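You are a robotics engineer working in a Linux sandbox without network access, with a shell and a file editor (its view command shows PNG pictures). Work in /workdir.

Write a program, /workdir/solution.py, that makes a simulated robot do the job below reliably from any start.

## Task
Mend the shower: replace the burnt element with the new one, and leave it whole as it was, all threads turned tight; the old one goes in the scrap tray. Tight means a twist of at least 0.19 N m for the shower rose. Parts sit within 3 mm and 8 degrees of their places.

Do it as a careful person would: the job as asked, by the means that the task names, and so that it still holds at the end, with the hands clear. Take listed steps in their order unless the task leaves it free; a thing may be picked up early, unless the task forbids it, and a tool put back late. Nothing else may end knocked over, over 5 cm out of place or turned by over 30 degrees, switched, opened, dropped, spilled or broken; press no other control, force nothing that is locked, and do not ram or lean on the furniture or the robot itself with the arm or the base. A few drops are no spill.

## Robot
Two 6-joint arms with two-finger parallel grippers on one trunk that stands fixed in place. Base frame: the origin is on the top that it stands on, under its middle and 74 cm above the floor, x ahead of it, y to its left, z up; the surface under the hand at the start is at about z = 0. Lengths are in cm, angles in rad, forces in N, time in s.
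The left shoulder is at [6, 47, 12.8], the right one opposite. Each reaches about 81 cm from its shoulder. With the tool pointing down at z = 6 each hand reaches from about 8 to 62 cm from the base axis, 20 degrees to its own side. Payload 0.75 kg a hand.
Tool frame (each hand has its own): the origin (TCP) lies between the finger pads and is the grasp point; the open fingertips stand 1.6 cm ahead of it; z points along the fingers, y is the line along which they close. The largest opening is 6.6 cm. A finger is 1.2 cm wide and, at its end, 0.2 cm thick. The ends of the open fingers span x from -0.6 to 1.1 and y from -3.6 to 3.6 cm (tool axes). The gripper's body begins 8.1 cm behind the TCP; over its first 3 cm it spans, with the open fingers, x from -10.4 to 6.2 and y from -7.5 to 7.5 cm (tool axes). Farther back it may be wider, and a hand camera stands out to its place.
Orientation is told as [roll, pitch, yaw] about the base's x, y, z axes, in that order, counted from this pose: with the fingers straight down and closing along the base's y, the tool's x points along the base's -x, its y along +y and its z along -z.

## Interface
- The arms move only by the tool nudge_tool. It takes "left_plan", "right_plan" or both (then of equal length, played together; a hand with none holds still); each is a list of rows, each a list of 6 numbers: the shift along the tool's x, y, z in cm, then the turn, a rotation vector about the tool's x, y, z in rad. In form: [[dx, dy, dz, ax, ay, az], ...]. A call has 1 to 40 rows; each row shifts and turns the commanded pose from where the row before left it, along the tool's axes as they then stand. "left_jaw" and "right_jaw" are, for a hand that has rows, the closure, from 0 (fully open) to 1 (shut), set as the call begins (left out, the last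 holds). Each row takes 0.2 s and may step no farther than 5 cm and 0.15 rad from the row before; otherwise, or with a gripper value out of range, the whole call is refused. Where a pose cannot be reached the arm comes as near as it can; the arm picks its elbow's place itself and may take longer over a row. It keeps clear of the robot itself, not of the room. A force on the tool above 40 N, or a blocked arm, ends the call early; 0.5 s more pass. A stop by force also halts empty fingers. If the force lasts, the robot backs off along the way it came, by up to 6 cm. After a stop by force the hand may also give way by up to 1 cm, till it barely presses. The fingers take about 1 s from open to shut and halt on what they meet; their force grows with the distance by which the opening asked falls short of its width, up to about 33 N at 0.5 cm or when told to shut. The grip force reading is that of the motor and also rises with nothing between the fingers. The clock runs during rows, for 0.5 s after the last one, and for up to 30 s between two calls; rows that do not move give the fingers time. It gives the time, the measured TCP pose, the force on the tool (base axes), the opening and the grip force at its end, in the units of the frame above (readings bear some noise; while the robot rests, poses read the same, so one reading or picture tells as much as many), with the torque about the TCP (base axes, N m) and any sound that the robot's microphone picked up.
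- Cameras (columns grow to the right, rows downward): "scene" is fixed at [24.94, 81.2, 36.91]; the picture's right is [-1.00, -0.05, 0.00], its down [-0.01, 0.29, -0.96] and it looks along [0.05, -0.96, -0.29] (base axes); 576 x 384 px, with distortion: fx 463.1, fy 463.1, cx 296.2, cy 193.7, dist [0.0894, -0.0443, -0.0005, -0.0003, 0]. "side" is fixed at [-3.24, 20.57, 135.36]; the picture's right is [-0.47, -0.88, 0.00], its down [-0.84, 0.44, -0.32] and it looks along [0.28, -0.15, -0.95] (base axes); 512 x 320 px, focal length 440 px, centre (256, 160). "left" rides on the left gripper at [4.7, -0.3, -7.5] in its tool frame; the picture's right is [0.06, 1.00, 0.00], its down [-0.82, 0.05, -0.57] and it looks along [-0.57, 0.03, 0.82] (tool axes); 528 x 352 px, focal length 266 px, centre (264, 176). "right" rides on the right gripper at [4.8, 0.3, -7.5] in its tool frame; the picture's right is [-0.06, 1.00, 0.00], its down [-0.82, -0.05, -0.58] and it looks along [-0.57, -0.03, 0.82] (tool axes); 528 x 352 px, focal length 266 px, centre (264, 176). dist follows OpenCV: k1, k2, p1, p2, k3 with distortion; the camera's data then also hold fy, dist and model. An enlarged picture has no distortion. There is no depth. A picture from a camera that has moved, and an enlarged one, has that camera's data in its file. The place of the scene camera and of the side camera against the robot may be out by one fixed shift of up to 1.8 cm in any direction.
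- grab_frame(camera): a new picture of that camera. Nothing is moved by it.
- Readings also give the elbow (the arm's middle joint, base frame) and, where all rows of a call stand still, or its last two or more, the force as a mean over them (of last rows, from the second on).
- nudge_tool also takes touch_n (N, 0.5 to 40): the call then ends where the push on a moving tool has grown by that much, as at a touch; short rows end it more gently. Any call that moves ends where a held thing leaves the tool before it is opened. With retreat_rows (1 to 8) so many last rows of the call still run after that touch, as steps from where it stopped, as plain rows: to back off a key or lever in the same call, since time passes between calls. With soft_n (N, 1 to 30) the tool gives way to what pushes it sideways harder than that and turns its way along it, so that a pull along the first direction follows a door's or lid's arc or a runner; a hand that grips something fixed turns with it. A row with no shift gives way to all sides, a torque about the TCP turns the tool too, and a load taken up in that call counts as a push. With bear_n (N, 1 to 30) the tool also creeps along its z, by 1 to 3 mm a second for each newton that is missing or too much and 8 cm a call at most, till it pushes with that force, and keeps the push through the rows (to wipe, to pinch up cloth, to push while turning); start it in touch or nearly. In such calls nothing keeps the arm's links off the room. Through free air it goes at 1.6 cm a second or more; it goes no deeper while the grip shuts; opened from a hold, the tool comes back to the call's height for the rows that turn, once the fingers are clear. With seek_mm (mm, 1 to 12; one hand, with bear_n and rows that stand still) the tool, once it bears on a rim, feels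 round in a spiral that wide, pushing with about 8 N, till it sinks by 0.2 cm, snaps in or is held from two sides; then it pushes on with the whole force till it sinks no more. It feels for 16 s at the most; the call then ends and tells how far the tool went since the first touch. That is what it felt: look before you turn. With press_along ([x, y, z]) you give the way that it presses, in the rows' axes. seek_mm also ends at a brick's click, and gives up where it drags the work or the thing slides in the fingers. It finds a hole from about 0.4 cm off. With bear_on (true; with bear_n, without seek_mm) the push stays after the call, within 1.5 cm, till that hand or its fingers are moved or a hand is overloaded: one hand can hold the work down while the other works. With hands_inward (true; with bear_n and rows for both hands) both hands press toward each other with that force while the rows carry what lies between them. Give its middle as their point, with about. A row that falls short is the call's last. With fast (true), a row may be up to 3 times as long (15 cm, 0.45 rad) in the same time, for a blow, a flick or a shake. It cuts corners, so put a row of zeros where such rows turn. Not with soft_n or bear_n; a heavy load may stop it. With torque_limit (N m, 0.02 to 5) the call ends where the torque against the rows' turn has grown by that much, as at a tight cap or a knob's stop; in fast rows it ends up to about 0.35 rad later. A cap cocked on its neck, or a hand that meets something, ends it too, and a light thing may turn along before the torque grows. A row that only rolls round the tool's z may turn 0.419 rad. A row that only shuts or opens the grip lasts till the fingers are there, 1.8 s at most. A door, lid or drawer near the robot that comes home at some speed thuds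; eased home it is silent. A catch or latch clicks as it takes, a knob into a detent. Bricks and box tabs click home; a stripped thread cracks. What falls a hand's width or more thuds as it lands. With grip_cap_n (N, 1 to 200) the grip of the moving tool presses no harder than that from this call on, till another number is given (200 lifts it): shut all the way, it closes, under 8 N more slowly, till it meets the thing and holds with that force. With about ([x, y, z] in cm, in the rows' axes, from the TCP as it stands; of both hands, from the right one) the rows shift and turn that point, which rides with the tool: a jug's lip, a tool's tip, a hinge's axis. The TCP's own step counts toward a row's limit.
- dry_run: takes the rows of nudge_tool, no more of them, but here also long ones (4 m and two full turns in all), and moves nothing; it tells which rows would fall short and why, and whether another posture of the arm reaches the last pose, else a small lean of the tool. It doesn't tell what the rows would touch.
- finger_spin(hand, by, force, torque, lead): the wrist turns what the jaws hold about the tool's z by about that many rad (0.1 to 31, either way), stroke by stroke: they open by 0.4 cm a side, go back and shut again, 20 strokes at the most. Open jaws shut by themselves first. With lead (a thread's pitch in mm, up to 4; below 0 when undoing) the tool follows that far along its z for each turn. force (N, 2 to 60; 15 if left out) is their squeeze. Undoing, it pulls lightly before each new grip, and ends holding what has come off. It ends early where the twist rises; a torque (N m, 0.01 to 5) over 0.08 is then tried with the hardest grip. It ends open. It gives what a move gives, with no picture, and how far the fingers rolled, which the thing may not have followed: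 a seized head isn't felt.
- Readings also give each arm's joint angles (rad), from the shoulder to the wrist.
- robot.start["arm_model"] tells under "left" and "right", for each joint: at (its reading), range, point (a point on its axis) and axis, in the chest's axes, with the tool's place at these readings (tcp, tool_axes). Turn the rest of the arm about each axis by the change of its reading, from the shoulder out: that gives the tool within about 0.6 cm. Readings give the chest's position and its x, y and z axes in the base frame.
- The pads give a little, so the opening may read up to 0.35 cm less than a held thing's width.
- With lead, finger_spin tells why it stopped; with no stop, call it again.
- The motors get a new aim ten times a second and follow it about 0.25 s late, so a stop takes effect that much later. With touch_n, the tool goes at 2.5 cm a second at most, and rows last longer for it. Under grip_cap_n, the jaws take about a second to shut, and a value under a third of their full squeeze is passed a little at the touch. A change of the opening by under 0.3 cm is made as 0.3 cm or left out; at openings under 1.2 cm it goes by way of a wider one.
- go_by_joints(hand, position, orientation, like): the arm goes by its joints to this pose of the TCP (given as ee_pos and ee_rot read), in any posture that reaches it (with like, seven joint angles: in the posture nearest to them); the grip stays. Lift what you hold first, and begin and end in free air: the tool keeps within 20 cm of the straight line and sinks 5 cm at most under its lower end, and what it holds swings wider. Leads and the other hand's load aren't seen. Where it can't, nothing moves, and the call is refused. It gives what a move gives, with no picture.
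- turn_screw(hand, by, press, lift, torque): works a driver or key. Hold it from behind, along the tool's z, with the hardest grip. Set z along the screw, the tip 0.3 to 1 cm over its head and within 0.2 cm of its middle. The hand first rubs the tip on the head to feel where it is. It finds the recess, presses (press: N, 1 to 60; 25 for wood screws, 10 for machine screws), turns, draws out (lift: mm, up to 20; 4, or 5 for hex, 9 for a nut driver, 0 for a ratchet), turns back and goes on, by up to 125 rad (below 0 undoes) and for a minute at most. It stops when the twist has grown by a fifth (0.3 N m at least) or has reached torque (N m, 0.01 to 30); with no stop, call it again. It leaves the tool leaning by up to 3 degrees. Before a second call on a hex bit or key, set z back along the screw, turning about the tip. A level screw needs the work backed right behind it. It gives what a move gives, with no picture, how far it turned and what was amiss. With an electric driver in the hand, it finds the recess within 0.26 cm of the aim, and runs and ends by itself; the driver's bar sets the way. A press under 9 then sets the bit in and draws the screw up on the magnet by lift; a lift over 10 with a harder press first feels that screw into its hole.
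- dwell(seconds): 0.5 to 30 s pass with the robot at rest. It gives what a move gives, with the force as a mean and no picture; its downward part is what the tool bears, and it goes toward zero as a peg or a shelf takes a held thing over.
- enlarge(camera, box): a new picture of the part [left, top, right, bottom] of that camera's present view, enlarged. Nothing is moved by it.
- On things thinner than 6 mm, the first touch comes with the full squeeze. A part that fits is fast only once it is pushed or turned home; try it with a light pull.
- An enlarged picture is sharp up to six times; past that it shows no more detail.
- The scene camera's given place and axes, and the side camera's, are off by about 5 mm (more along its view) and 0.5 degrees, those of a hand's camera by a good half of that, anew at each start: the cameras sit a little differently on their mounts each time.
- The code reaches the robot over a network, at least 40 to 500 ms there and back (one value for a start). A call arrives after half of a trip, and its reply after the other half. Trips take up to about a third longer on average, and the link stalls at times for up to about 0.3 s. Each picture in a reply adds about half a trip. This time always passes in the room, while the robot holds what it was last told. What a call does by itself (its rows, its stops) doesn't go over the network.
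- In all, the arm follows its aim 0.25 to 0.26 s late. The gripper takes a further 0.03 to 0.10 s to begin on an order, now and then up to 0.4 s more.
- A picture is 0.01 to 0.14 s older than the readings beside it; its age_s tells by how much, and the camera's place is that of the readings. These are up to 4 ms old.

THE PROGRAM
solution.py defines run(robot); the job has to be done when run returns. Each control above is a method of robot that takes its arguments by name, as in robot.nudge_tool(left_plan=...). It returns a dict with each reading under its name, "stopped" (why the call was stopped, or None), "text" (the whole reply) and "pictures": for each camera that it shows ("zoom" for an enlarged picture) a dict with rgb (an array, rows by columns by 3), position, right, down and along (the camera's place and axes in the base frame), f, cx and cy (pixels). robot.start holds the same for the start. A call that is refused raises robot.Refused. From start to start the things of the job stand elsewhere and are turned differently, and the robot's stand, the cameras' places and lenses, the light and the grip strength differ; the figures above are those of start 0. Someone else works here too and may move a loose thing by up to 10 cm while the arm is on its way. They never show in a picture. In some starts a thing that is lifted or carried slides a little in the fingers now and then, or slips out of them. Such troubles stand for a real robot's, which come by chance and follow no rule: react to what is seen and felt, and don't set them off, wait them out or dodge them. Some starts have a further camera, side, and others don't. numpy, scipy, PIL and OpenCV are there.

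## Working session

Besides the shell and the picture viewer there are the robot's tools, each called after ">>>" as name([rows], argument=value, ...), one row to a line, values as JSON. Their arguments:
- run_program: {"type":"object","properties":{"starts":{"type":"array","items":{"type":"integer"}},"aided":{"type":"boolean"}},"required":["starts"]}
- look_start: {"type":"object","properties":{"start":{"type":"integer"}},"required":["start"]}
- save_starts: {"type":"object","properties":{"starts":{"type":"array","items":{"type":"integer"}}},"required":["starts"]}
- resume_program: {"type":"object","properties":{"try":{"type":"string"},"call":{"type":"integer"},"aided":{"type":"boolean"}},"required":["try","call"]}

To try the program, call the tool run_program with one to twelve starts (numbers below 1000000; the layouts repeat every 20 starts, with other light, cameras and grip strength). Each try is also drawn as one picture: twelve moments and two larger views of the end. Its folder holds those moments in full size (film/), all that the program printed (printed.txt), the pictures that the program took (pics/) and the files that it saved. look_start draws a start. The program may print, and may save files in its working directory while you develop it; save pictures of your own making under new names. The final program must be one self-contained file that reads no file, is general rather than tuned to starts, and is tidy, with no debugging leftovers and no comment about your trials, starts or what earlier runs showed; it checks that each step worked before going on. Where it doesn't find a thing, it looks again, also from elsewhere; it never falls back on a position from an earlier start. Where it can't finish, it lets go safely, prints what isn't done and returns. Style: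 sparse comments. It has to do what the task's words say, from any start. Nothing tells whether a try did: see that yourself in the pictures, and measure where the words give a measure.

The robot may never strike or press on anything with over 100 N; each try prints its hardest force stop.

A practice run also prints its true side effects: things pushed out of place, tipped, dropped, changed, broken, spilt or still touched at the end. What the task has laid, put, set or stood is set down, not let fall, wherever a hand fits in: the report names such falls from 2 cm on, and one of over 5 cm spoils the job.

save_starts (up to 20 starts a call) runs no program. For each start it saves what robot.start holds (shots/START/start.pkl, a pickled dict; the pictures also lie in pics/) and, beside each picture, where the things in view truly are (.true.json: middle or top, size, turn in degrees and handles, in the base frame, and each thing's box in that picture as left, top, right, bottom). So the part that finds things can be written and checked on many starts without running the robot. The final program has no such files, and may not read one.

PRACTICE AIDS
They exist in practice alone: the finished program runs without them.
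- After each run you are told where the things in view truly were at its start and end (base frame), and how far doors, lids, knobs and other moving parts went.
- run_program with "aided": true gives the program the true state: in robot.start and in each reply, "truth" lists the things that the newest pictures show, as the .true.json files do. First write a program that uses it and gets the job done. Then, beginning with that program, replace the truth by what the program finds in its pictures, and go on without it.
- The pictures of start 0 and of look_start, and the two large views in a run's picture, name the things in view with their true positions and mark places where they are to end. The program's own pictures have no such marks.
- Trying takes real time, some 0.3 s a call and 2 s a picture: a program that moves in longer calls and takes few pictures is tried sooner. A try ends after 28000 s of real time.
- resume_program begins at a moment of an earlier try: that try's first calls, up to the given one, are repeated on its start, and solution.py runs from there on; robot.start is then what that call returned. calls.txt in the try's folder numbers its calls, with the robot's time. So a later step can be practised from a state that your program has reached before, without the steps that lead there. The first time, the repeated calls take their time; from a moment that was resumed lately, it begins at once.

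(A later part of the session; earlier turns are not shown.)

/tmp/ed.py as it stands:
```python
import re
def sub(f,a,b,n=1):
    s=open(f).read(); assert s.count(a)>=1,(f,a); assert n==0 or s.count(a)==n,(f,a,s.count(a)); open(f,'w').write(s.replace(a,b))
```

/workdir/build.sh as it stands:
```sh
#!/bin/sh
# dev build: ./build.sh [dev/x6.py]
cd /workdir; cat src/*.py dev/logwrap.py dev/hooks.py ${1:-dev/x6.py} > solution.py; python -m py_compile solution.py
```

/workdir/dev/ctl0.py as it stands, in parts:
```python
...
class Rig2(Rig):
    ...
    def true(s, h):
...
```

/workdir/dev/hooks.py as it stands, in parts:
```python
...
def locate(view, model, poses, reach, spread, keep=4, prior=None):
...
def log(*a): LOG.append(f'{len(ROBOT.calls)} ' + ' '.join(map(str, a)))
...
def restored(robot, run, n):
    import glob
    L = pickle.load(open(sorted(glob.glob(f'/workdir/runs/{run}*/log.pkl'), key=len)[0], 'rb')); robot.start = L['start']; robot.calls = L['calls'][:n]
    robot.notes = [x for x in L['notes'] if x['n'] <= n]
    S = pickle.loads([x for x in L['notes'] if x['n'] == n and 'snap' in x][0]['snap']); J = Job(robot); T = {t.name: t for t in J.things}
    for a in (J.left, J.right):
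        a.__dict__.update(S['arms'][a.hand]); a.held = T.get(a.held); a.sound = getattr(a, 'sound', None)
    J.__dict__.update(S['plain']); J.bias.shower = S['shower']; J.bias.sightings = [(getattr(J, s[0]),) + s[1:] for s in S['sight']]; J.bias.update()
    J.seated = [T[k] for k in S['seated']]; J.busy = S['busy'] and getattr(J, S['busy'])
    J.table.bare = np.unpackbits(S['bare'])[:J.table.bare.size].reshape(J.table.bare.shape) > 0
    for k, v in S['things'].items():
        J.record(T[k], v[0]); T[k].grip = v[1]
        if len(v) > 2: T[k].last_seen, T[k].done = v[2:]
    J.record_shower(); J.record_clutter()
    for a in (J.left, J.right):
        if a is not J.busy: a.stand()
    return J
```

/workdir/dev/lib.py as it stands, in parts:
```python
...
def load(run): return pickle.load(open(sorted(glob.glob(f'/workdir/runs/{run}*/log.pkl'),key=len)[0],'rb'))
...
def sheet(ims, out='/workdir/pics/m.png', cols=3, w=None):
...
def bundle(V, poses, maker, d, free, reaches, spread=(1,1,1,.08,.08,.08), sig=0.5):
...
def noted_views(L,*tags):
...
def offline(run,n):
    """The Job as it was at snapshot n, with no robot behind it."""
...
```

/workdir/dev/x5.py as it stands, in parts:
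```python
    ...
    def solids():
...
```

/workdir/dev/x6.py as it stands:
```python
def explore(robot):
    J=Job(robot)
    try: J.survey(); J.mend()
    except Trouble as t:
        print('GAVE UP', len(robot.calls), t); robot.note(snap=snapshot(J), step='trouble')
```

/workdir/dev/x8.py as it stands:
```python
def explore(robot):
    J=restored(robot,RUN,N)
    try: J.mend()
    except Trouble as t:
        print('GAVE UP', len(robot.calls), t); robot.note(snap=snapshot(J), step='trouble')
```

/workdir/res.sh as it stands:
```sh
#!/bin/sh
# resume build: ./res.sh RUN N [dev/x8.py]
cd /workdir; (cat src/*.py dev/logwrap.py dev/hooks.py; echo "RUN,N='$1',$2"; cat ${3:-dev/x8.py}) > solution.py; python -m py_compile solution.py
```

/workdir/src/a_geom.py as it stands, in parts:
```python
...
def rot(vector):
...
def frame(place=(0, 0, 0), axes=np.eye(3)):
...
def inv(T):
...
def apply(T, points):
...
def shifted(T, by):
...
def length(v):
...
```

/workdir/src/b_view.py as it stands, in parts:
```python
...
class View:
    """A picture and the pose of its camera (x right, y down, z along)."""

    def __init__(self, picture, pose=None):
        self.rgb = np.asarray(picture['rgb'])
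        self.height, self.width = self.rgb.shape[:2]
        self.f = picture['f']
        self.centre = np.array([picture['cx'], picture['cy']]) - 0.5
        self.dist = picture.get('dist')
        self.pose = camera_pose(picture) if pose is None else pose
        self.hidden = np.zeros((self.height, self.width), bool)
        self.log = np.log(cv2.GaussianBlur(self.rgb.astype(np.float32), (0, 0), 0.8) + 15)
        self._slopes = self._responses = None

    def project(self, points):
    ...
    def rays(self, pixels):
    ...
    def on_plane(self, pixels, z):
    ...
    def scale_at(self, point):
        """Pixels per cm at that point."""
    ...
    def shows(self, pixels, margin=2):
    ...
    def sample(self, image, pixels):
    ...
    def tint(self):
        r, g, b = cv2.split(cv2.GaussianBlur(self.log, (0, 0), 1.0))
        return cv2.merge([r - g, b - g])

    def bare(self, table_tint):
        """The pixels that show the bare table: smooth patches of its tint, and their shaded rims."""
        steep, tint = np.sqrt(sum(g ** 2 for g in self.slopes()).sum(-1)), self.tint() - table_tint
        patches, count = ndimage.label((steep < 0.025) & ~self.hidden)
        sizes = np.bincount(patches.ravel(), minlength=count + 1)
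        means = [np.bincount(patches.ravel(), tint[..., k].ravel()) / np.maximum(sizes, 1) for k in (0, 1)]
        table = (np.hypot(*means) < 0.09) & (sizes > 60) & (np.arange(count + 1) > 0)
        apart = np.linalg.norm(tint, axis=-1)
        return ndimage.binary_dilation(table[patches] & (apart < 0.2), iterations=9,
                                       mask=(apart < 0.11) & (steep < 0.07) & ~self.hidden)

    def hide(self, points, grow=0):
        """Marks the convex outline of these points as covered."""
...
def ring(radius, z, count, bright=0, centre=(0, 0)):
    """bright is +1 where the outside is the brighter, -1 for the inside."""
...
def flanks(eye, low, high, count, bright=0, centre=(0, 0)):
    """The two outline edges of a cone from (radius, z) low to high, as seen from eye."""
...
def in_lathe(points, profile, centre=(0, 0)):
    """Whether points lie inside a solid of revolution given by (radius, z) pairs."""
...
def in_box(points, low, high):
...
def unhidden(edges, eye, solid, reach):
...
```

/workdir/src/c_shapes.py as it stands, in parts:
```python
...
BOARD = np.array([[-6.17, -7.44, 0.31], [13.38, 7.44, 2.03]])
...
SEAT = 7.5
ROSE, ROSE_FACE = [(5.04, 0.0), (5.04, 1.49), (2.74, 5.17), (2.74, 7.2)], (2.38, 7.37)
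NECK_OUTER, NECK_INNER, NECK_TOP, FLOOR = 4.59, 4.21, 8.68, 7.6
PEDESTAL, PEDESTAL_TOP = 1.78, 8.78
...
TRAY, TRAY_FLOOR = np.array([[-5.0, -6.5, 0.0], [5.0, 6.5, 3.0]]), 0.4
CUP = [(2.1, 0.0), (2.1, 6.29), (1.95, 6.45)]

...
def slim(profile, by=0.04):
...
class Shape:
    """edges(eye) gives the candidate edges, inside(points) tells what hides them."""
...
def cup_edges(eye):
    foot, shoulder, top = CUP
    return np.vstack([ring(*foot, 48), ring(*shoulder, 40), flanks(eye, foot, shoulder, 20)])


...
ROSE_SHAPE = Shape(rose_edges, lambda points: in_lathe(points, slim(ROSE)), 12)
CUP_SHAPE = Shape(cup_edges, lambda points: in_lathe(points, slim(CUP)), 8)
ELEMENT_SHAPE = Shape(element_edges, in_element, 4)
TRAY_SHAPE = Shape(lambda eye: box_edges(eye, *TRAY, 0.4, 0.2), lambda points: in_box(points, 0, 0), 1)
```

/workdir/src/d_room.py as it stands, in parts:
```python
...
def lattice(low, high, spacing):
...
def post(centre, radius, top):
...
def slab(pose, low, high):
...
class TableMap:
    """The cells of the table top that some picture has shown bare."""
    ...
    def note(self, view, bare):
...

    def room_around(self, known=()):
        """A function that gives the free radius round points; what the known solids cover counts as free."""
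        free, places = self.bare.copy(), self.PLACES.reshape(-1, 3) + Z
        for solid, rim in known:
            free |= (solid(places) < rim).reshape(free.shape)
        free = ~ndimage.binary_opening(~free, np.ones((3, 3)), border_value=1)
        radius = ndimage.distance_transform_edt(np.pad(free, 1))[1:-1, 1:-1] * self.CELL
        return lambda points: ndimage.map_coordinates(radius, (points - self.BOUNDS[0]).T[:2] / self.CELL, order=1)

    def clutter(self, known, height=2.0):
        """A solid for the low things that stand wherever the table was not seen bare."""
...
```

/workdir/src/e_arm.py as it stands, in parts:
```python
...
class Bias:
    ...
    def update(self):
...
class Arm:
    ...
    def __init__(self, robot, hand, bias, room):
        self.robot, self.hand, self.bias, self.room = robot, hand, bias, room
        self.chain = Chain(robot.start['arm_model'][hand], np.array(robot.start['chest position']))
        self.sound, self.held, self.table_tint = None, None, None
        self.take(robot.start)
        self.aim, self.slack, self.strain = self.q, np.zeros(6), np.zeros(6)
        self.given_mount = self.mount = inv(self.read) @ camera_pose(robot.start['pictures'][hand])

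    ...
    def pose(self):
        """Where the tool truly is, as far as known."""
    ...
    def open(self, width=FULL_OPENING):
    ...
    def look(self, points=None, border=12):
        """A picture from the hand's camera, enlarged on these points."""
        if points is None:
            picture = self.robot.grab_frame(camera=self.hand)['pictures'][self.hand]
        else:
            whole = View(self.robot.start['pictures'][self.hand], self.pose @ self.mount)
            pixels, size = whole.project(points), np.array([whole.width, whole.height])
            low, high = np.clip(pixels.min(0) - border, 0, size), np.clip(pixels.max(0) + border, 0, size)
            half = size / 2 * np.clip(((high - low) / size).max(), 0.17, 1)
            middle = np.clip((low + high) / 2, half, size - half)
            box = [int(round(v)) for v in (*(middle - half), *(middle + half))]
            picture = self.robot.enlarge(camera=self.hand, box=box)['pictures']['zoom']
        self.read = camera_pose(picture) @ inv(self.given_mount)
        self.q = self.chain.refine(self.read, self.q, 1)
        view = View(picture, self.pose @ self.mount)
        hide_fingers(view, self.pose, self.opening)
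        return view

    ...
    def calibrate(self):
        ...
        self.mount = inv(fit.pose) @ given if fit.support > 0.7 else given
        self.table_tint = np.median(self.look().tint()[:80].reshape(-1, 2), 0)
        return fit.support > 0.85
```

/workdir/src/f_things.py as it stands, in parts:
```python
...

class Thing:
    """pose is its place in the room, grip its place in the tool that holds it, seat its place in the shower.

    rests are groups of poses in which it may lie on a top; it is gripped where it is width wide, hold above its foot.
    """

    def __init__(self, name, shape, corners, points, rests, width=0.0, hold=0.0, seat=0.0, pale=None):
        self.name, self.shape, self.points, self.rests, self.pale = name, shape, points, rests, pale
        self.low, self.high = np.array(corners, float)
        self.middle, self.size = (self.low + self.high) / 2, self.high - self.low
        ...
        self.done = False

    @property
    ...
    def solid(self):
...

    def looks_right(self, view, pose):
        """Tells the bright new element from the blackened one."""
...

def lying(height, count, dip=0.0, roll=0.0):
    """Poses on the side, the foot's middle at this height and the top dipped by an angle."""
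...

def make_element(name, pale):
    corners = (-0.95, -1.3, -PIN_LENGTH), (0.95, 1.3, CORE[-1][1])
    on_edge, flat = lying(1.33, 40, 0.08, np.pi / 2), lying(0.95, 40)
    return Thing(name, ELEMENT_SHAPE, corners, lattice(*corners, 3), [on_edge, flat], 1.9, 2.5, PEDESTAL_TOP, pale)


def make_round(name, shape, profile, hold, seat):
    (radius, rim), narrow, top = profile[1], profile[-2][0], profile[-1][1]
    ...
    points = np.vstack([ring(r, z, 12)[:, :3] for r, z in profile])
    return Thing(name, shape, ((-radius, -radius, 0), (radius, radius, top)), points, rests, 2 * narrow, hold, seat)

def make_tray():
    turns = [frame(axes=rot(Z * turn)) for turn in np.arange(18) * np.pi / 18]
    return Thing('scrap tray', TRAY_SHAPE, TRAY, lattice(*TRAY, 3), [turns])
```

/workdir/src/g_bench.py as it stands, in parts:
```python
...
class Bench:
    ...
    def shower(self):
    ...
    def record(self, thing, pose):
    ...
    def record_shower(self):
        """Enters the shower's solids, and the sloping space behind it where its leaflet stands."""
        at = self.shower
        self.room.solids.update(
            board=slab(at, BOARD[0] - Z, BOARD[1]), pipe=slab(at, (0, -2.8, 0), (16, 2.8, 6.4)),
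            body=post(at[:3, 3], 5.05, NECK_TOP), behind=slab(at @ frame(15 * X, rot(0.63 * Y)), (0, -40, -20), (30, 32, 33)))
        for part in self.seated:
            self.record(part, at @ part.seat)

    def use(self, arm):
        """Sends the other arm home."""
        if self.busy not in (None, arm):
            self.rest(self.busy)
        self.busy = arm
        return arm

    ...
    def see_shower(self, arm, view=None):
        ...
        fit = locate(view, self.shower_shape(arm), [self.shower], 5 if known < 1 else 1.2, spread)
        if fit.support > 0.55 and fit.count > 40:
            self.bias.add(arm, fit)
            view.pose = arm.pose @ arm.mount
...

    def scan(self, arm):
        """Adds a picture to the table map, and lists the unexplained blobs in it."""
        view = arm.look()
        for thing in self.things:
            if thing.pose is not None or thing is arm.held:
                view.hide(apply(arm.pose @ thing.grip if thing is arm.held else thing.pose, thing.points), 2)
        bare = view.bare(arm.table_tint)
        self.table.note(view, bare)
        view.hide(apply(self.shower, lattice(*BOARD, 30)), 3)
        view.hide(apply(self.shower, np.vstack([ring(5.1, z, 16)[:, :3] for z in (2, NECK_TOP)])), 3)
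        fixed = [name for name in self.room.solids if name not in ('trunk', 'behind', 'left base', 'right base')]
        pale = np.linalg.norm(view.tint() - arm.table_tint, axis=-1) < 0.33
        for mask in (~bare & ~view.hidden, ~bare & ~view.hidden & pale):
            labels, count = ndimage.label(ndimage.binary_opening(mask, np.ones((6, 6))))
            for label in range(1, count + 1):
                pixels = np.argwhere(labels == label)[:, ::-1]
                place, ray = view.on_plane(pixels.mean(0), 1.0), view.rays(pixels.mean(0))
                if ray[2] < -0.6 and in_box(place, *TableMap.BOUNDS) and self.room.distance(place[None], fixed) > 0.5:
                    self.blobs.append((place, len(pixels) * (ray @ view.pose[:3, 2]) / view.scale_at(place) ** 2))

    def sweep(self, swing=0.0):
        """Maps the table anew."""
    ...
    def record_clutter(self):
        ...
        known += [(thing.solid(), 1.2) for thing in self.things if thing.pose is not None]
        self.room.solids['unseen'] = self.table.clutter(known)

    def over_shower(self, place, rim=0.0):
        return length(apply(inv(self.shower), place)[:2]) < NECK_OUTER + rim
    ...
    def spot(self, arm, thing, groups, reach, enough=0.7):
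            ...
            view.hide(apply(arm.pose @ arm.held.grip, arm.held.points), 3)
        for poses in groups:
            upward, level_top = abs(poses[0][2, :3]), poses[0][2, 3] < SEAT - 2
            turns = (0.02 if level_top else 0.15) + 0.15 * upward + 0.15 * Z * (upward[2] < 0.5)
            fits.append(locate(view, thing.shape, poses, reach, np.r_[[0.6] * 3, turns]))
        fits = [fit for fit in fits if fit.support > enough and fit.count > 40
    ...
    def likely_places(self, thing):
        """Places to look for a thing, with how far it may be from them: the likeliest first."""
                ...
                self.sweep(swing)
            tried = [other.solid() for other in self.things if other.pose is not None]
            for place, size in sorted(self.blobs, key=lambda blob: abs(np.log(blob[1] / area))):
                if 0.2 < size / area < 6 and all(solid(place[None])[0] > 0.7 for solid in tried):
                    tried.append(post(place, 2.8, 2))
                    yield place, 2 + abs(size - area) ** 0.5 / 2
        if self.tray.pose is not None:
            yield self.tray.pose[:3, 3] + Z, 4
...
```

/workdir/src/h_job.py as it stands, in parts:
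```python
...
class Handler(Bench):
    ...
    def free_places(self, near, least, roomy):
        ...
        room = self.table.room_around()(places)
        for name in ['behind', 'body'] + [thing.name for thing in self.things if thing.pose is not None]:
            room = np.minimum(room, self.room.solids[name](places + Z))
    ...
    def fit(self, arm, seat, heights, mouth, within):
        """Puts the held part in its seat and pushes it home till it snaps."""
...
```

View /workdir/pics/m.png

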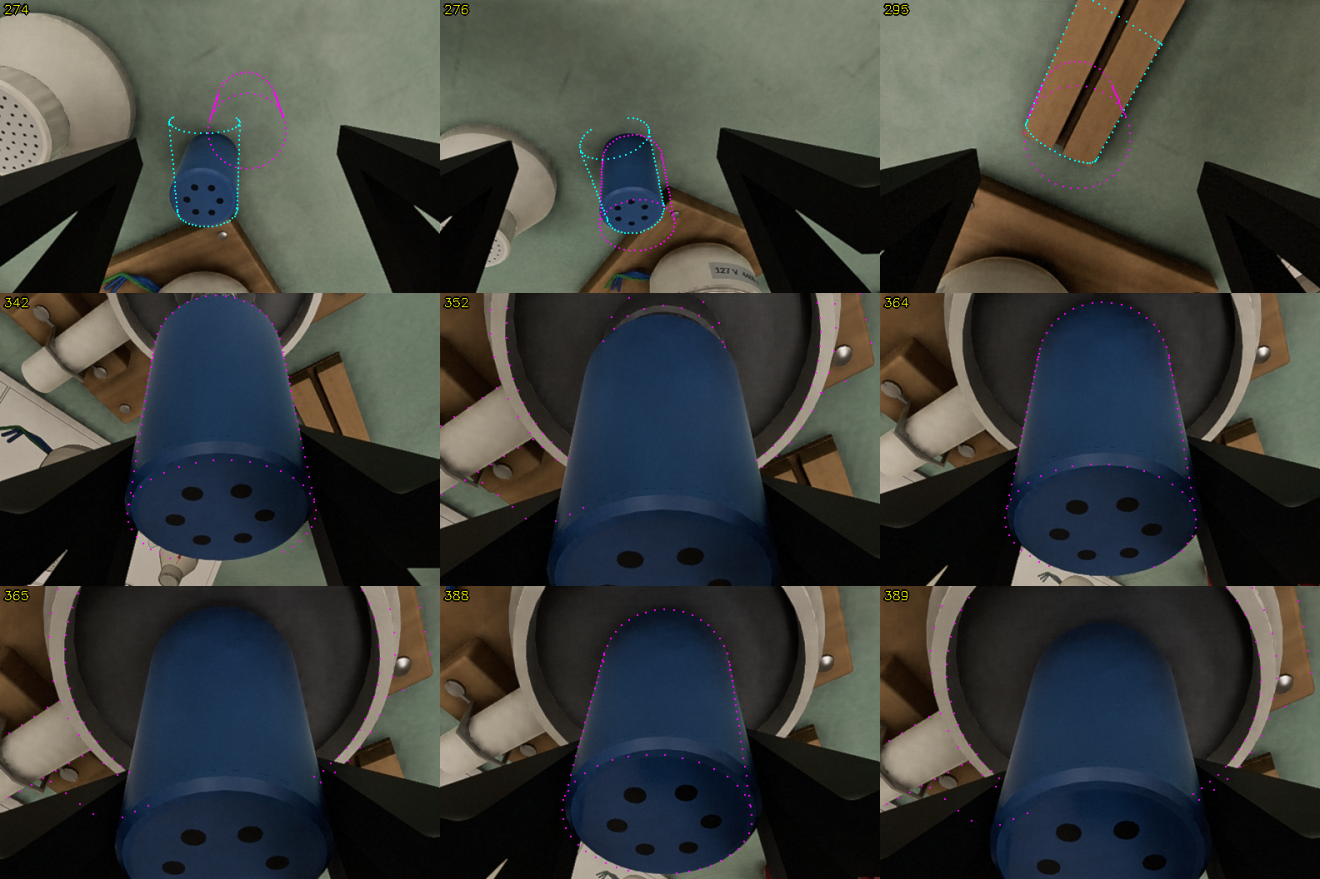

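```bash
cd /workdir && cat > /tmp/col.py <<'E'
exec(open('/workdir/dev/lib.py').read())
import collections
T={t.name:t for t in (make_round('rose', ROSE_SHAPE, ROSE, 6.9, SEAT),make_round('cup', CUP_SHAPE, CUP, 4.6, FLOOR),make_element('burnt element', False), make_element('new element', True),make_tray())}
S=collections.defaultdict(list)
for d in sorted(glob.glob('/workdir/runs/03[03]_*/log.pkl')):
    L=pickle.load(open(d,'rb')); snap=pickle.loads([x for x in L['notes'] if 'snap' in x][1]['snap']); tint={h:snap['arms'][h]['table_tint'] for h in ('left','right')}
    for v in noted_views(L,'spot','check_grip'):
        if v.n['n']>600: break
        fits=[f for f in v.n.get('fits',[])]
        if not fits: continue
        f=max(fits,key=lambda f:f[3]); t=T[f[1]]
        if f[3]<0.45: continue
        pts=t.middle+lattice(-np.ones(3),np.ones(3),0.3)*t.size*0.25
        px=v.project(apply(f[2],pts)); px=px[v.shows(px)]
        if len(px)<20: continue
        c=np.median(v.sample(v.tint(),px),0); b=np.percentile(v.sample(v.rgb,px).mean(-1),80)
        S[t.name,v.n['tag'],f[3]>0.72].append((*(c-tint[v.n['hand']]),b,*tint[v.n['hand']]))
for k in sorted(S):
    print(k,len(S[k])); print(np.percentile(np.array(S[k]),[0,5,50,95,100],axis=0).T.round(2)[:3].tolist())
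print(np.percentile(np.vstack(list(S.values()))[:,3:],[0,50,100],axis=0))
E
python /tmp/col.py
```

```text
('burnt element', 'check_grip', False) 3
[[0.21, 0.21, 0.26, 0.29, 0.3], [-0.02, -0.02, -0.01, 0.02, 0.02], [7.33, 8.2, 16.0, 19.42, 19.8]]
('burnt element', 'check_grip', True) 45
[[0.17, 0.18, 0.23, 0.28, 0.31], [-0.0, 0.0, 0.04, 0.09, 0.1], [4.33, 6.13, 13.67, 24.97, 32.0]]
('cup', 'check_grip', False) 2
[[-0.35, -0.35, -0.35, -0.34, -0.34], [0.48, 0.48, 0.48, 0.49, 0.49], [54.67, 54.77, 55.67, 56.57, 56.67]]
('cup', 'check_grip', True) 216
[[-0.41, -0.4, -0.38, -0.36, -0.34], [0.45, 0.46, 0.49, 0.51, 0.52], [51.67, 56.25, 73.17, 92.07, 102.67]]
('cup', 'spot', False) 5
[[-0.44, -0.28, 0.35, 0.35, 0.35], [-0.25, -0.25, -0.22, 0.4, 0.56], [59.33, 62.2, 98.33, 111.53, 113.67]]
('cup', 'spot', True) 25
[[-0.39, -0.39, -0.37, -0.29, -0.04], [0.31, 0.45, 0.48, 0.5, 0.5], [58.0, 60.0, 74.0, 94.4, 159.93]]
('new element', 'check_grip', False) 69
[[0.09, 0.09, 0.13, 0.15, 0.15], [-0.03, -0.02, 0.01, 0.04, 0.06], [42.33, 48.59, 77.67, 109.4, 119.67]]
('new element', 'check_grip', True) 100
[[0.09, 0.11, 0.13, 0.15, 0.15], [-0.02, -0.01, 0.01, 0.03, 0.04], [48.2, 54.33, 84.17, 129.41, 151.13]]
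('new element', 'spot', False) 161
[[-0.03, 0.12, 0.34, 0.4, 1.1], [-0.35, -0.3, -0.24, 0.03, 0.08], [20.67, 49.33, 93.0, 182.93, 219.0]]
('new element', 'spot', True) 86
[[0.09, 0.1, 0.13, 0.39, 0.4], [-0.02, -0.0, 0.01, 0.04, 0.05], [27.27, 39.52, 136.73, 192.05, 223.27]]
('rose', 'check_grip', False) 28
[[0.08, 0.09, 0.11, 0.13, 0.13], [0.02, 0.03, 0.04, 0.06, 0.06], [146.4, 152.35, 179.47, 201.38, 210.33]]
('rose', 'check_grip', True) 104
[[0.08, 0.09, 0.12, 0.13, 0.13], [0.01, 0.02, 0.05, 0.06, 0.07], [91.8, 111.25, 167.77, 206.33, 221.07]]
('rose', 'spot', False) 13
[[-0.03, -0.01, 0.12, 0.12, 0.12], [-0.01, -0.01, 0.06, 0.06, 0.06], [80.67, 104.07, 174.33, 196.67, 216.67]]
('rose', 'spot', True) 32
[[0.08, 0.09, 0.12, 0.12, 0.13], [0.05, 0.05, 0.06, 0.07, 0.07], [155.4, 161.37, 183.97, 204.32, 215.33]]
('scrap tray', 'spot', True) 72
[[0.8, 0.85, 0.99, 1.19, 1.21], [-0.09, -0.08, -0.01, 0.02, 0.03], [43.33, 45.22, 63.8, 90.33, 97.0]]
[[-0.174 -0.194]
 [-0.091 -0.107]
 [-0.025 -0.005]]
```

```bash
cd /workdir && cat > /tmp/cup.py <<'E'
exec(open('/workdir/dev/lib.py').read())
def model(extra):
    def e(eye):
        foot, shoulder, top = CUP
        return np.vstack([ring(*foot, 48), ring(*shoulder, 40), flanks(eye, foot, shoulder, 20)]+([ring(*extra,40)] if extra else []))
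    return Shape(e, lambda p: in_lathe(p, slim(CUP)), 8)
V=[];P=[];seqs=[]
for d in sorted(glob.glob('/workdir/runs/033_*/log.pkl')):
    L=pickle.load(open(d,'rb')); vs=[v for v in noted_views(L,'check_grip') if v.n['held'][0]=='cup']
    seqs.append((d.split('/')[3],vs))
    for v in vs:
        f=v.n['fits'][0]
        if f[3]>0.85: V.append(v); P.append(f[2])
def maker(d):
    def m(eye,hide=True):
        e=np.vstack([ring(2.1,0,48),ring(2.1,d['zs'],40),ring(d['rt'],d['zt'],40),flanks(eye,(2.1,0),(2.1,d['zs']),20)])
        return unhidden(e,eye,lambda p:in_lathe(p,slim([(2.1,0),(2.1,d['zs']),(d['rt'],d['zt'])])),8) if hide else e
    return m
print(len(V)); d,_=bundle(V[::2],P[::2],maker,dict(zs=6.29,rt=1.95,zt=6.45),['rt','zt'],(5,3,2,2),spread=(.1,.1,.1,.02,.02,.001))
for name,vs in seqs:
    for extra in (None,(d['rt'],d['zt'])):
        out=[];g=None
        for v in vs:
            if g is None or v.n['n']-last>12: g=v.n['held'][1]; out.append('|')
            last=v.n['n']; f=locate(v,model(extra),[v.n['tool']@g],1.0,[.4]*3+[.06,.06,.001]); g=inv(v.n['tool'])@f.pose
            out.append(f"{f.support:.2f}:{-apply(inv(g),np.zeros(3))[2]:.2f}")
        print(name,' '.join(out))
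E
python /tmp/cup.py
```

```text
94
{'rt': 1.912, 'zt': 6.409} med 0.3368943990137255
033_start200 | 0.84:-4.50 0.93:-4.54 | 0.95:-4.69 0.83:-4.62 0.83:-4.59 0.86:-4.56 0.91:-4.57 0.89:-4.54 0.91:-4.55 0.93:-4.40
033_start200 | 0.88:-4.45 0.96:-4.44 | 0.92:-4.59 0.88:-4.60 0.91:-4.59 0.93:-4.60 0.98:-4.60 0.95:-4.60 0.99:-4.60 0.95:-4.59
033_start201 | 0.95:-4.34 0.91:-4.41 | 0.92:-4.56 0.70:-4.85 0.78:-4.82 0.76:-5.06 0.75:-5.05 0.73:-5.06 | 0.71:-5.04 | 0.97:-4.41 0.93:-4.47 | 0.93:-4.61 0.85:-4.57 0.88:-4.54 0.90:-4.52 0.95:-4.52 0.93:-4.53 0.93:-4.53 0.93:-4.52
033_start201 | 0.93:-4.32 0.93:-4.33 | 0.95:-4.49 0.94:-4.99 0.91:-4.99 0.92:-4.99 0.90:-4.99 0.94:-4.99 | 0.59:-5.09 | 0.92:-4.39 0.96:-4.40 | 0.97:-4.55 0.92:-4.55 0.92:-4.54 0.94:-4.54 0.97:-4.54 0.97:-4.54 0.98:-4.54 0.95:-4.54
033_start202 | 0.93:-4.54 0.93:-4.52 | 0.97:-4.40 0.95:-4.39 0.95:-4.35 0.90:-4.33 0.95:-4.32 0.91:-4.32 0.88:-4.29
033_start202 | 0.91:-4.44 0.97:-4.46 | 0.93:-4.35 0.95:-4.34 0.96:-4.34 0.92:-4.34 0.98:-4.33 0.97:-4.33 0.95:-4.32
033_start203 | 0.93:-4.60 0.95:-4.64 | 0.91:-4.68 0.88:-4.63 0.98:-4.63 0.85:-4.55 0.85:-4.58 0.90:-4.59 0.92:-4.58
033_start203 | 0.92:-4.56 0.96:-4.56 | 0.97:-4.61 0.91:-4.61 0.95:-4.60 0.97:-4.61 0.92:-4.61 0.93:-4.61 0.92:-4.60
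033_start204 | 0.93:-4.45 0.91:-4.47 | 0.93:-4.69 0.95:-4.67 0.98:-4.65 0.93:-4.61 0.92:-4.60 0.93:-4.59 0.88:-4.55
033_start204 | 0.92:-4.40 0.92:-4.41 | 0.96:-4.63 0.97:-4.62 0.97:-4.62 0.97:-4.62 0.96:-4.61 0.96:-4.62 0.92:-4.60
033_start205 | 0.93:-4.57 0.91:-4.61 | 0.91:-4.53 0.98:-4.48 0.98:-4.45 0.95:-4.45 0.93:-4.46 0.96:-4.46 0.81:-4.48
033_start205 | 0.98:-4.53 0.97:-4.53 | 0.98:-4.46 0.96:-4.46 0.98:-4.46 0.96:-4.46 0.95:-4.46 0.96:-4.46 0.78:-4.48
033_start206 | 0.83:-4.51 0.92:-4.52 | 0.90:-4.68 0.88:-4.65 0.86:-4.63 0.90:-4.58 0.86:-4.53 0.88:-4.54 0.88:-4.46
033_start206 | 0.84:-4.44 0.90:-4.47 | 0.91:-4.62 0.89:-4.61 0.89:-4.61 0.94:-4.61 0.94:-4.61 0.93:-4.61 0.93:-4.57
033_start207 | 0.90:-4.50 0.93:-4.52 | 0.93:-4.48 0.97:-4.44 0.88:-4.41 0.86:-4.39 0.92:-4.37 0.86:-4.36 0.92:-4.33
033_start207 | 0.94:-4.44 0.94:-4.43 | 0.96:-4.39 0.90:-4.40 0.89:-4.40 0.91:-4.40 0.94:-4.39 0.95:-4.39 0.95:-4.35
033_start208 | 0.93:-4.35 0.93:-4.38
033_start208 | 0.92:-4.30 0.92:-4.29
033_start209 | 0.85:-4.40 0.93:-4.44 | 0.91:-4.33 0.86:-4.30 0.78:-4.27 0.83:-4.22 0.86:-4.17 0.83:-4.18 0.86:-4.20
033_start209 | 0.81:-4.35 0.95:-4.35 | 0.91:-4.24 0.87:-4.25 0.85:-4.24 0.92:-4.24 0.91:-4.24 0.91:-4.24 0.91:-4.22
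033_start210 | 0.88:-4.55 0.95:-4.57 | 0.93:-4.45 0.93:-4.42 0.96:-4.38 0.93:-4.37 0.93:-4.37 0.93:-4.37 0.95:-4.34
033_start210 | 0.94:-4.50 0.98:-4.49 | 0.97:-4.37 0.95:-4.37 0.94:-4.37 0.98:-4.37 0.94:-4.37 0.93:-4.37 0.95:-4.35
033_start35 | 0.92:-4.57 0.95:-4.59 | 0.93:-4.55 0.88:-4.53 0.90:-4.49 0.90:-4.48 0.93:-4.49 0.95:-4.49 0.90:-4.44
033_start35 | 0.94:-4.52 0.93:-4.52 | 0.94:-4.49 0.94:-4.49 0.93:-4.48 0.93:-4.48 0.96:-4.48 0.97:-4.48 0.95:-4.44
```

```bash
cd /workdir && python - <<'E'
exec(open('/tmp/ed.py').read())
sub('src/c_shapes.py',"CUP = [(2.1, 0.0), (2.1, 6.29), (1.95, 6.45)]","CUP = [(2.1, 0.0), (2.1, 6.29), (1.91, 6.41)]")
sub('src/c_shapes.py',"ring(*shoulder, 40), flanks(eye, foot, shoulder, 20)])","ring(*shoulder, 40), ring(*top, 40), flanks(eye, foot, shoulder, 20)])")
s=open('src/f_things.py').read()
s=s.replace('''class Thing:
    """pose is its place in the room, grip its place in the tool that holds it, seat its place in the shower.

    rests are groups of poses in which it may lie on a top; it is gripped where it is width wide, hold above its foot.
    """

    def __init__(self, name, shape, corners, points, rests, width=0.0, hold=0.0, seat=0.0, pale=None):
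        self.name, self.shape, self.points, self.rests, self.pale = name, shape, points, rests, pale
''','''WHITE, BLUE, RED, SOOT = (0.12, 0.03), (-0.38, 0.48), (1.0, 0.0), (0.28, 0.03)  # tints, counted from the table's


class Thing:
    """pose is its place in the room, grip its place in the tool that holds it, seat its place in the shower.

    rests are groups of poses in which it may lie on a top; it is gripped where it is width wide, hold above its foot.
    """

    def __init__(self, name, tint, shape, corners, points, rests, width=0.0, hold=0.0, seat=0.0):
        self.name, self.tint, self.shape, self.points, self.rests = name, tint, shape, points, rests
''')
a=s.index('    def looks_right'); b=s.index('def lying')
s=s[:a]+'''    def tinted(self, tints, slack=0.0):
        return np.linalg.norm(tints - self.tint, axis=-1) < 0.15 + 0.25 * length(self.tint) + slack

    def looks_right(self, view, pose):
        """Whether the picture has its colour where it would be in this pose."""
        body = view.project(apply(pose, self.middle + self.size * lattice(-np.ones(3), np.ones(3), 0.3) / 4))
        body = body[view.shows(body)]
        if not len(body) or not self.tinted(np.median(view.sample(view.tint(), body), 0)):
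            return False
        pale = np.percentile(view.sample(view.rgb, body).mean(-1), 80) > 60
        return self.tint not in (WHITE, SOOT) or pale == (self.tint == WHITE)


'''+s[b:]
s=s.replace("def make_element(name, pale):","def make_element(name, tint):").replace("Thing(name, ELEMENT_SHAPE, corners, lattice(*corners, 3), [on_edge, flat], 1.9, 2.5, PEDESTAL_TOP, pale)","Thing(name, tint, ELEMENT_SHAPE, corners, lattice(*corners, 3), [on_edge, flat], 1.9, 2.5, PEDESTAL_TOP)")
s=s.replace("def make_round(name, shape,","def make_round(name, tint, shape,").replace("    return Thing(name, shape, ((-radius, -radius, 0), (radius, radius, top)), points,","    corners = (-radius, -radius, 0), (radius, radius, top)\n    return Thing(name, tint, shape, corners, points,").replace("Thing('scrap tray', TRAY_SHAPE","Thing('scrap tray', RED, TRAY_SHAPE")
open('src/f_things.py','w').write(s)
sub('src/g_bench.py',"make_round('rose', ROSE","make_round('rose', WHITE, ROSE")
sub('src/g_bench.py',"make_round('cup', CUP","make_round('cup', BLUE, CUP")
sub('src/g_bench.py',"make_element('burnt element', False), make_element('new element', True)","make_element('burnt element', SOOT), make_element('new element', WHITE)")
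# tint counted from the table's, kept in the view
sub('src/b_view.py','''    def __init__(self, picture, pose=None):
        self.rgb = np.asarray(picture['rgb'])''','''    def __init__(self, picture, pose=None, table_tint=0.0):
        self.rgb, self.table_tint = np.asarray(picture['rgb']), table_tint''')
sub('src/b_view.py','''        r, g, b = cv2.split(cv2.GaussianBlur(self.log, (0, 0), 1.0))
        return cv2.merge([r - g, b - g])

    def bare(self, table_tint):''','''        """How much redder and bluer than the table each pixel is."""
        r, g, b = cv2.split(cv2.GaussianBlur(self.log, (0, 0), 1.0))
        return cv2.merge([r - g, b - g]) - self.table_tint

    def bare(self):''')
sub('src/b_view.py',"self.tint() - table_tint\n","self.tint()\n")
sub('src/e_arm.py',"self.sound, self.held, self.table_tint = None, None, None","self.sound, self.held, self.table_tint = None, None, 0.0")
sub('src/e_arm.py',"view = View(picture, self.pose @ self.mount)","view = View(picture, self.pose @ self.mount, self.table_tint)")
sub('src/e_arm.py',"self.table_tint = np.median(self.look()","self.table_tint += np.median(self.look()")
s=open('src/g_bench.py').read()
a=s.index('    def scan(self'); b=s.index('    def sweep(self')
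s=s[:a]+'''    def scan(self, arm):
        """Adds a picture to the table map, and lists the unexplained blobs in it by their tints."""
        view = arm.look()
        for thing in self.things:
            if thing.pose is not None or thing is arm.held:
                view.hide(apply(arm.pose @ thing.grip if thing is arm.held else thing.pose, thing.points), 2)
        bare, tints = view.bare(), view.tint()
        self.table.note(view, bare)
        view.hide(apply(self.shower, lattice(*BOARD, 30)), 3)
        view.hide(apply(self.shower, np.vstack([ring(5.1, z, 16)[:, :3] for z in (2, NECK_TOP)])), 3)
        for thing in self.things:
            mask = ~bare & ~view.hidden & thing.tinted(tints, 0.1)
            labels, count = ndimage.label(ndimage.binary_opening(mask, np.ones((6, 6))))
            for label in range(1, count + 1):
                middle = np.argwhere(labels == label).mean(0)[::-1]
                place, ray = view.on_plane(middle, thing.size.min() / 2), view.rays(middle)
                area = (labels == label).sum() * (ray @ view.pose[:3, 2]) / view.scale_at(place) ** 2
                if ray[2] < -0.6 and in_box(place, *TableMap.BOUNDS):
                    self.blobs.append((thing.name, place, area))

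'''+s[b:]
s=s.replace('''        """Enters the shower's solids, and the sloping space behind it where its leaflet stands."""
        at = self.shower
        self.room.solids.update(
            board=slab(at, BOARD[0] - Z, BOARD[1]), pipe=slab(at, (0, -2.8, 0), (16, 2.8, 6.4)),
            body=post(at[:3, 3], 5.05, NECK_TOP), behind=slab(at @ frame(15 * X, rot(0.63 * Y)), (0, -40, -20), (30, 32, 33)))
        for part in self.seated:
            self.record(part, at @ part.seat)
''','''        at = self.shower
        self.room.solids.update(board=slab(at, BOARD[0] - Z, BOARD[1]), body=post(at[:3, 3], 5.05, NECK_TOP),
                                pipe=slab(at, (0, -2.8, 0), (16, 2.8, 6.4)))
        for part in self.seated:
            self.record(part, at @ part.seat)
        self.record_leaflet()

    def record_leaflet(self):
        """Enters the sloping space behind the shower, but for where the table was seen bare."""
        slope = slab(self.shower @ frame(15 * X, rot(0.63 * Y)), (0, -40, -20), (30, 32, 33))
        room = self.table.room_around(smallest=7)
        self.room.solids['leaflet'] = lambda points: np.maximum(slope(points), room(points) - 0.5)
''')
s=s.replace('''        self.room.solids['unseen'] = self.table.clutter(known)
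''','''        self.room.solids['unseen'] = self.table.clutter(known)
        self.record_leaflet()
''')
s=s.replace('''        for poses in groups:
            upward''','''        for poses in groups:
            if len(poses) == 1 and reach > 2:
                poses = [shifted(poses[0], [*by, 0]) for by in 0.7 * reach * lattice((-1, -1), (1, 1), 2)]
            upward''')
s=s.replace('''fit.count > 40
                and (thing.pose is not None or thing.looks_right(view, fit.pose))]''','''fit.count > 40 and thing.looks_right(view, fit.pose)]''')
s=s.replace('''            tried = [other.solid() for other in self.things if other.pose is not None]
            for place, size in sorted(self.blobs, key=lambda blob: abs(np.log(blob[1] / area))):
                if 0.2 < size / area < 6 and all(solid(place[None])[0] > 0.7 for solid in tried):
                    tried.append(post(place, 2.8, 2))
''','''            tried = [other.solid() for other in self.things if other.pose is not None]
            tried += [self.room.solids[name] for name in ('trunk', 'leaflet', 'left base', 'right base')]
            for name, place, size in sorted(self.blobs, key=lambda blob: abs(np.log(blob[2] / area))):
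                if name == thing.name and 0.2 < size / area < 6 and all(solid(place[None]) > 0.6 for solid in tried):
                    tried.append(post(place, 2.8, 2))
''')
open('src/g_bench.py','w').write(s)
sub('src/h_job.py',"['behind', 'body']","['leaflet', 'body']")
sub('src/d_room.py','''    def room_around(self, known=()):
        """A function that gives the free radius round points; what the known solids cover counts as free."""''','''    def room_around(self, known=(), smallest=1.2):
        """A function that gives the free radius round points, known solids and smaller spots left aside."""''')
sub('src/d_room.py',"free = ~ndimage.binary_opening(~free, np.ones((3, 3)), border_value=1)","free = ndimage.grey_closing(free, round(smallest / self.CELL), mode='nearest')")
E
cat > /tmp/blob.py <<'E'
exec(open('/workdir/dev/lib.py').read())
import json
def rescan(run,upto):
    L=load(run); n0=[x['n'] for x in L['notes'] if x.get('step')=='free_hands'][0]; J=offline(run,n0); J.table=TableMap(); J.blobs=[]
    for v in noted_views(L,'scan'):
        if upto[0]<=v.n['n']<=(upto[1] or n0):
            arm=getattr(J,v.n['hand']); v.table_tint=arm.table_tint; arm.look=lambda v=v:v; J.scan(arm)
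    J.record_clutter(); J.sweep=lambda s:None; return J
if __name__=='__main__':
  ims=[]
  for d in sorted(glob.glob('/workdir/runs/033_*')):
    run=d.split('/')[3]; J=rescan(run,(0,0)); k=int(run.split('start')[1])%20
    tr={t['name']:t for f in glob.glob(f'/workdir/shots/{k}/pics/*.true.json') for t in json.load(open(f))['things']}
    for th in (J.new,J.tray):
        P=[p for p,r in list(J.likely_places(th))[:-7]]; true=np.array(tr[th.name]['centre'])
        print(run,th.name,len(P)//2,[round(length((p-true)[:2]),1) for p in P[:4]])
    pl=TableMap.PLACES.reshape(-1,3)+Z; im=np.stack([J.table.bare*120,(J.room.solids['leaflet'](pl)<0.01).reshape(160,250)*120,J.table.bare*120],-1).astype(np.uint8)
    c=tr['shower leaflet']; T=frame(c['centre'],rot(Z*np.radians(c['yaw']))); cs=apply(T,[[-21,-9.65,0],[21,-9.65,0],[21,9.65,0],[-21,9.65,0]])
    im=np.ascontiguousarray(im); cv2.polylines(im,[((cs[:,:2]-TableMap.BOUNDS[0,:2])/0.4)[:,::-1].astype(np.int32)],True,(255,255,255)); ims.append(label(cv2.resize(im[::-1,::-1],None,fx=1.5,fy=1.5),run[4:]))
  sheet(ims,cols=3)
E
python /tmp/blob.py
```

```text
Traceback (most recent call last):
  File "/tmp/blob.py", line 12, in <module>
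    run=d.split('/')[3]; J=rescan(run,(0,0)); k=int(run.split('start')[1])%20
                                                    ^^^^^^^^^
AttributeError: 'function' object has no attribute 'split'
```

View /workdir/pics/m.png

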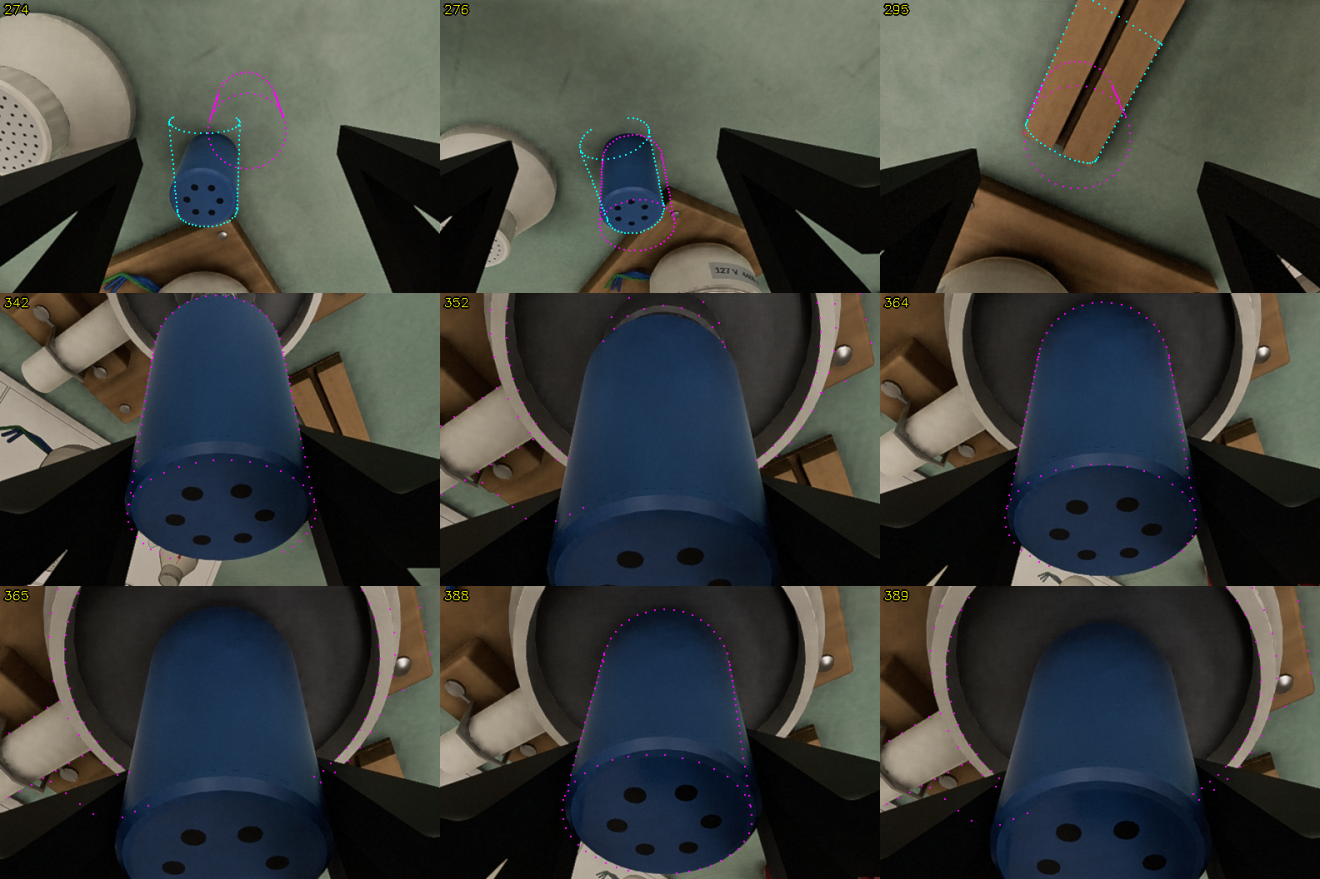

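```bash
cd /workdir && sed -i "s/run=d.split('\/')\[3\]; J=rescan(run,(0,0)); k=int(run.split/rn=d.split('\/')[3]; J=rescan(rn,(0,0)); k=int(rn.split/; s/print(run,th.name/print(rn,th.name/; s/,run\[4:\]))/,rn[4:]))/" /tmp/blob.py && python /tmp/blob.py
```

```text
033_start200 new element 5 [0.3, 26.7, 18.2, 19.4]
033_start200 scrap tray 2 [0.7, 0.7, 40.0, 39.6]
033_start201 new element 4 [0.3, 24.0, 14.0, 0.3]
033_start201 scrap tray 2 [0.1, 0.1, 40.2, 39.9]
033_start202 new element 4 [0.9, 30.5, 22.0, 0.9]
033_start202 scrap tray 2 [0.3, 0.3, 40.2, 39.9]
033_start203 new element 3 [0.4, 27.5, 0.4, 27.5]
033_start203 scrap tray 2 [0.8, 0.8, 40.2, 39.9]
033_start204 new element 4 [0.4, 24.3, 13.1, 0.4]
033_start204 scrap tray 2 [0.2, 0.2, 40.5, 40.1]
033_start205 new element 4 [0.7, 21.9, 10.7, 0.7]
033_start205 scrap tray 2 [0.3, 0.3, 40.4, 39.9]
033_start206 new element 3 [0.8, 27.5, 0.8, 27.5]
033_start206 scrap tray 2 [0.6, 0.6, 40.9, 40.6]
033_start207 new element 3 [0.4, 16.1, 0.4, 16.1]
033_start207 scrap tray 2 [0.5, 0.5, 41.1, 40.8]
033_start208 new element 6 [0.6, 22.0, 26.1, 8.1]
033_start208 scrap tray 2 [0.4, 0.4, 40.6, 40.2]
033_start209 new element 4 [23.8, 0.8, 6.4, 23.8]
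033_start209 scrap tray 2 [0.8, 0.8, 40.3, 39.8]
033_start210 new element 3 [0.2, 32.8, 0.2, 32.8]
033_start210 scrap tray 3 [0.9, 3.8, 0.9, 3.8]
033_start35 new element 6 [0.6, 20.2, 26.6, 11.1]
033_start35 scrap tray 2 [0.1, 0.1, 40.5, 40.2]
```

View /workdir/pics/m.png

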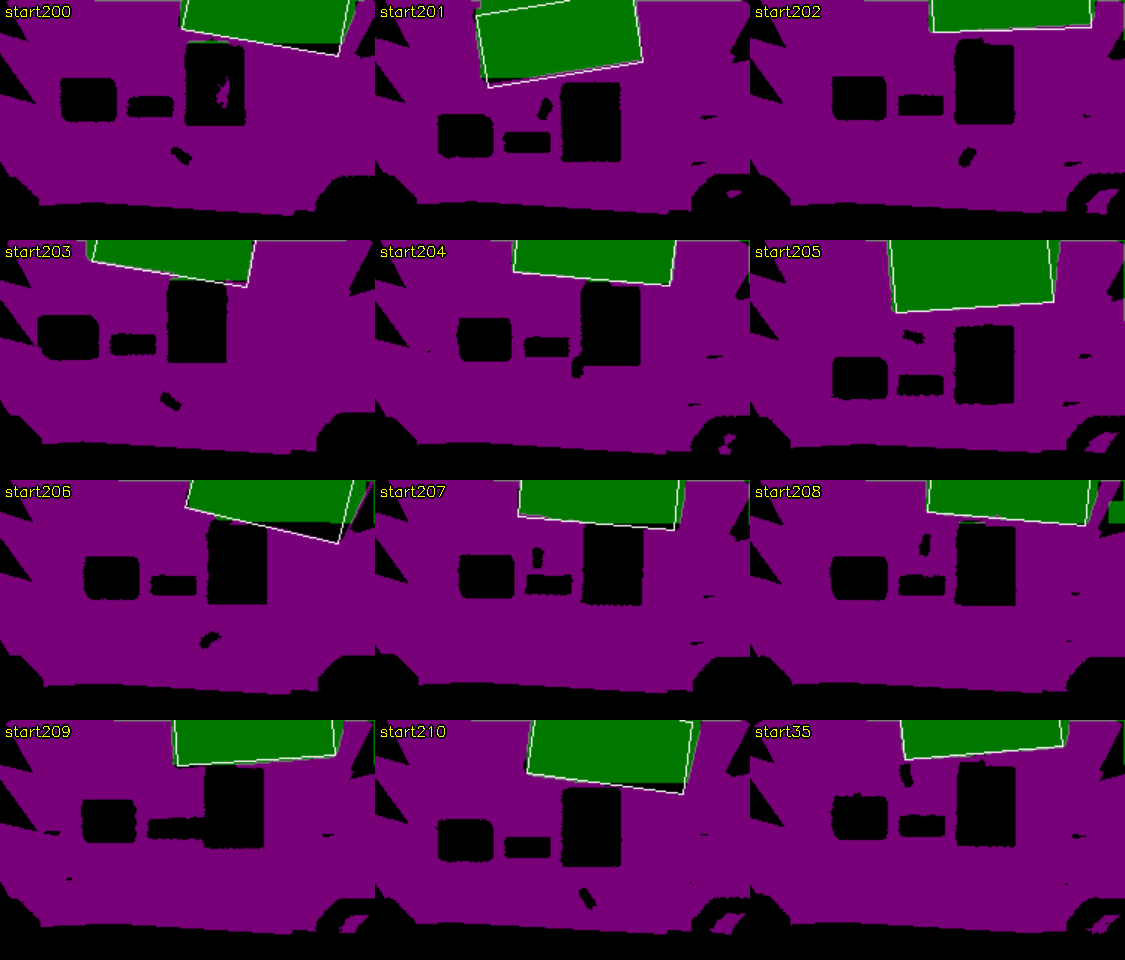

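```bash
cd /workdir && python - <<'E'
exec(open('/tmp/ed.py').read())
sub('dev/hooks.py',"    J.seated = [T[k]","    J.blobs = [c for b in J.blobs for c in ([b] if len(b) == 3 else [(k, *b) for k in T])]\n    J.seated = [T[k]")
E
grep -n "> fit_new" runs/033_start208/trace.txt | head -2; ./res.sh 033_start208 182
```

```text
75:182 > fit_new
237:279 > fit_new
```

>>> resume_program(try="033_start208", call=182, aided=true)

```text
start 208: the program ran to its end; ended at 747 s after 269 calls; force stops 0; side effects: none; picture: runs/034_start208/film.png
truly, at the start (base frame, cm): new element middle [45.8, 1.1, 1.0], turned 77.0 degrees; shower rose middle [36.5, -15.0, 11.1], turned -90.0 degrees; shower scrap top [36.5, 18.0, 0.4], turned -90.0 degrees; slotted block middle [35.0, 2.0, 0.8], turned -90.0 degrees; scrap tray middle [36.5, 18.0, 1.5], turned -90.0 degrees; shower leaflet middle [63.3, -21.2, 13.3], turned -95.0 degrees
truly, at the end (base frame, cm): new element middle [36.5, -15.0, 10.5], turned 89.0 degrees; heating cup middle [36.5, -15.0, 10.8], turned -93.0 degrees; shower rose middle [36.5, -15.0, 11.1], turned 66.0 degrees; burnt element middle [36.1, 18.0, 1.6], turned 139.0 degrees; shower scrap top [36.5, 18.0, 0.4], turned -90.0 degrees; scrap tray middle [36.5, 18.0, 1.5], turned -90.0 degrees; slotted block middle [35.0, 2.0, 0.8], turned -90.0 degrees; shower leaflet middle [63.3, -21.2, 13.3], turned -95.0 degrees
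rose off [ 0.016 -0.017  0.062  0.008 -0.01   0.   ] 0.8771929824561403 0.8092105263157895
real 317 s
```

```bash
cd /workdir
cp -r src keep/src_034; ./build.sh
```

```text
(no output)
```

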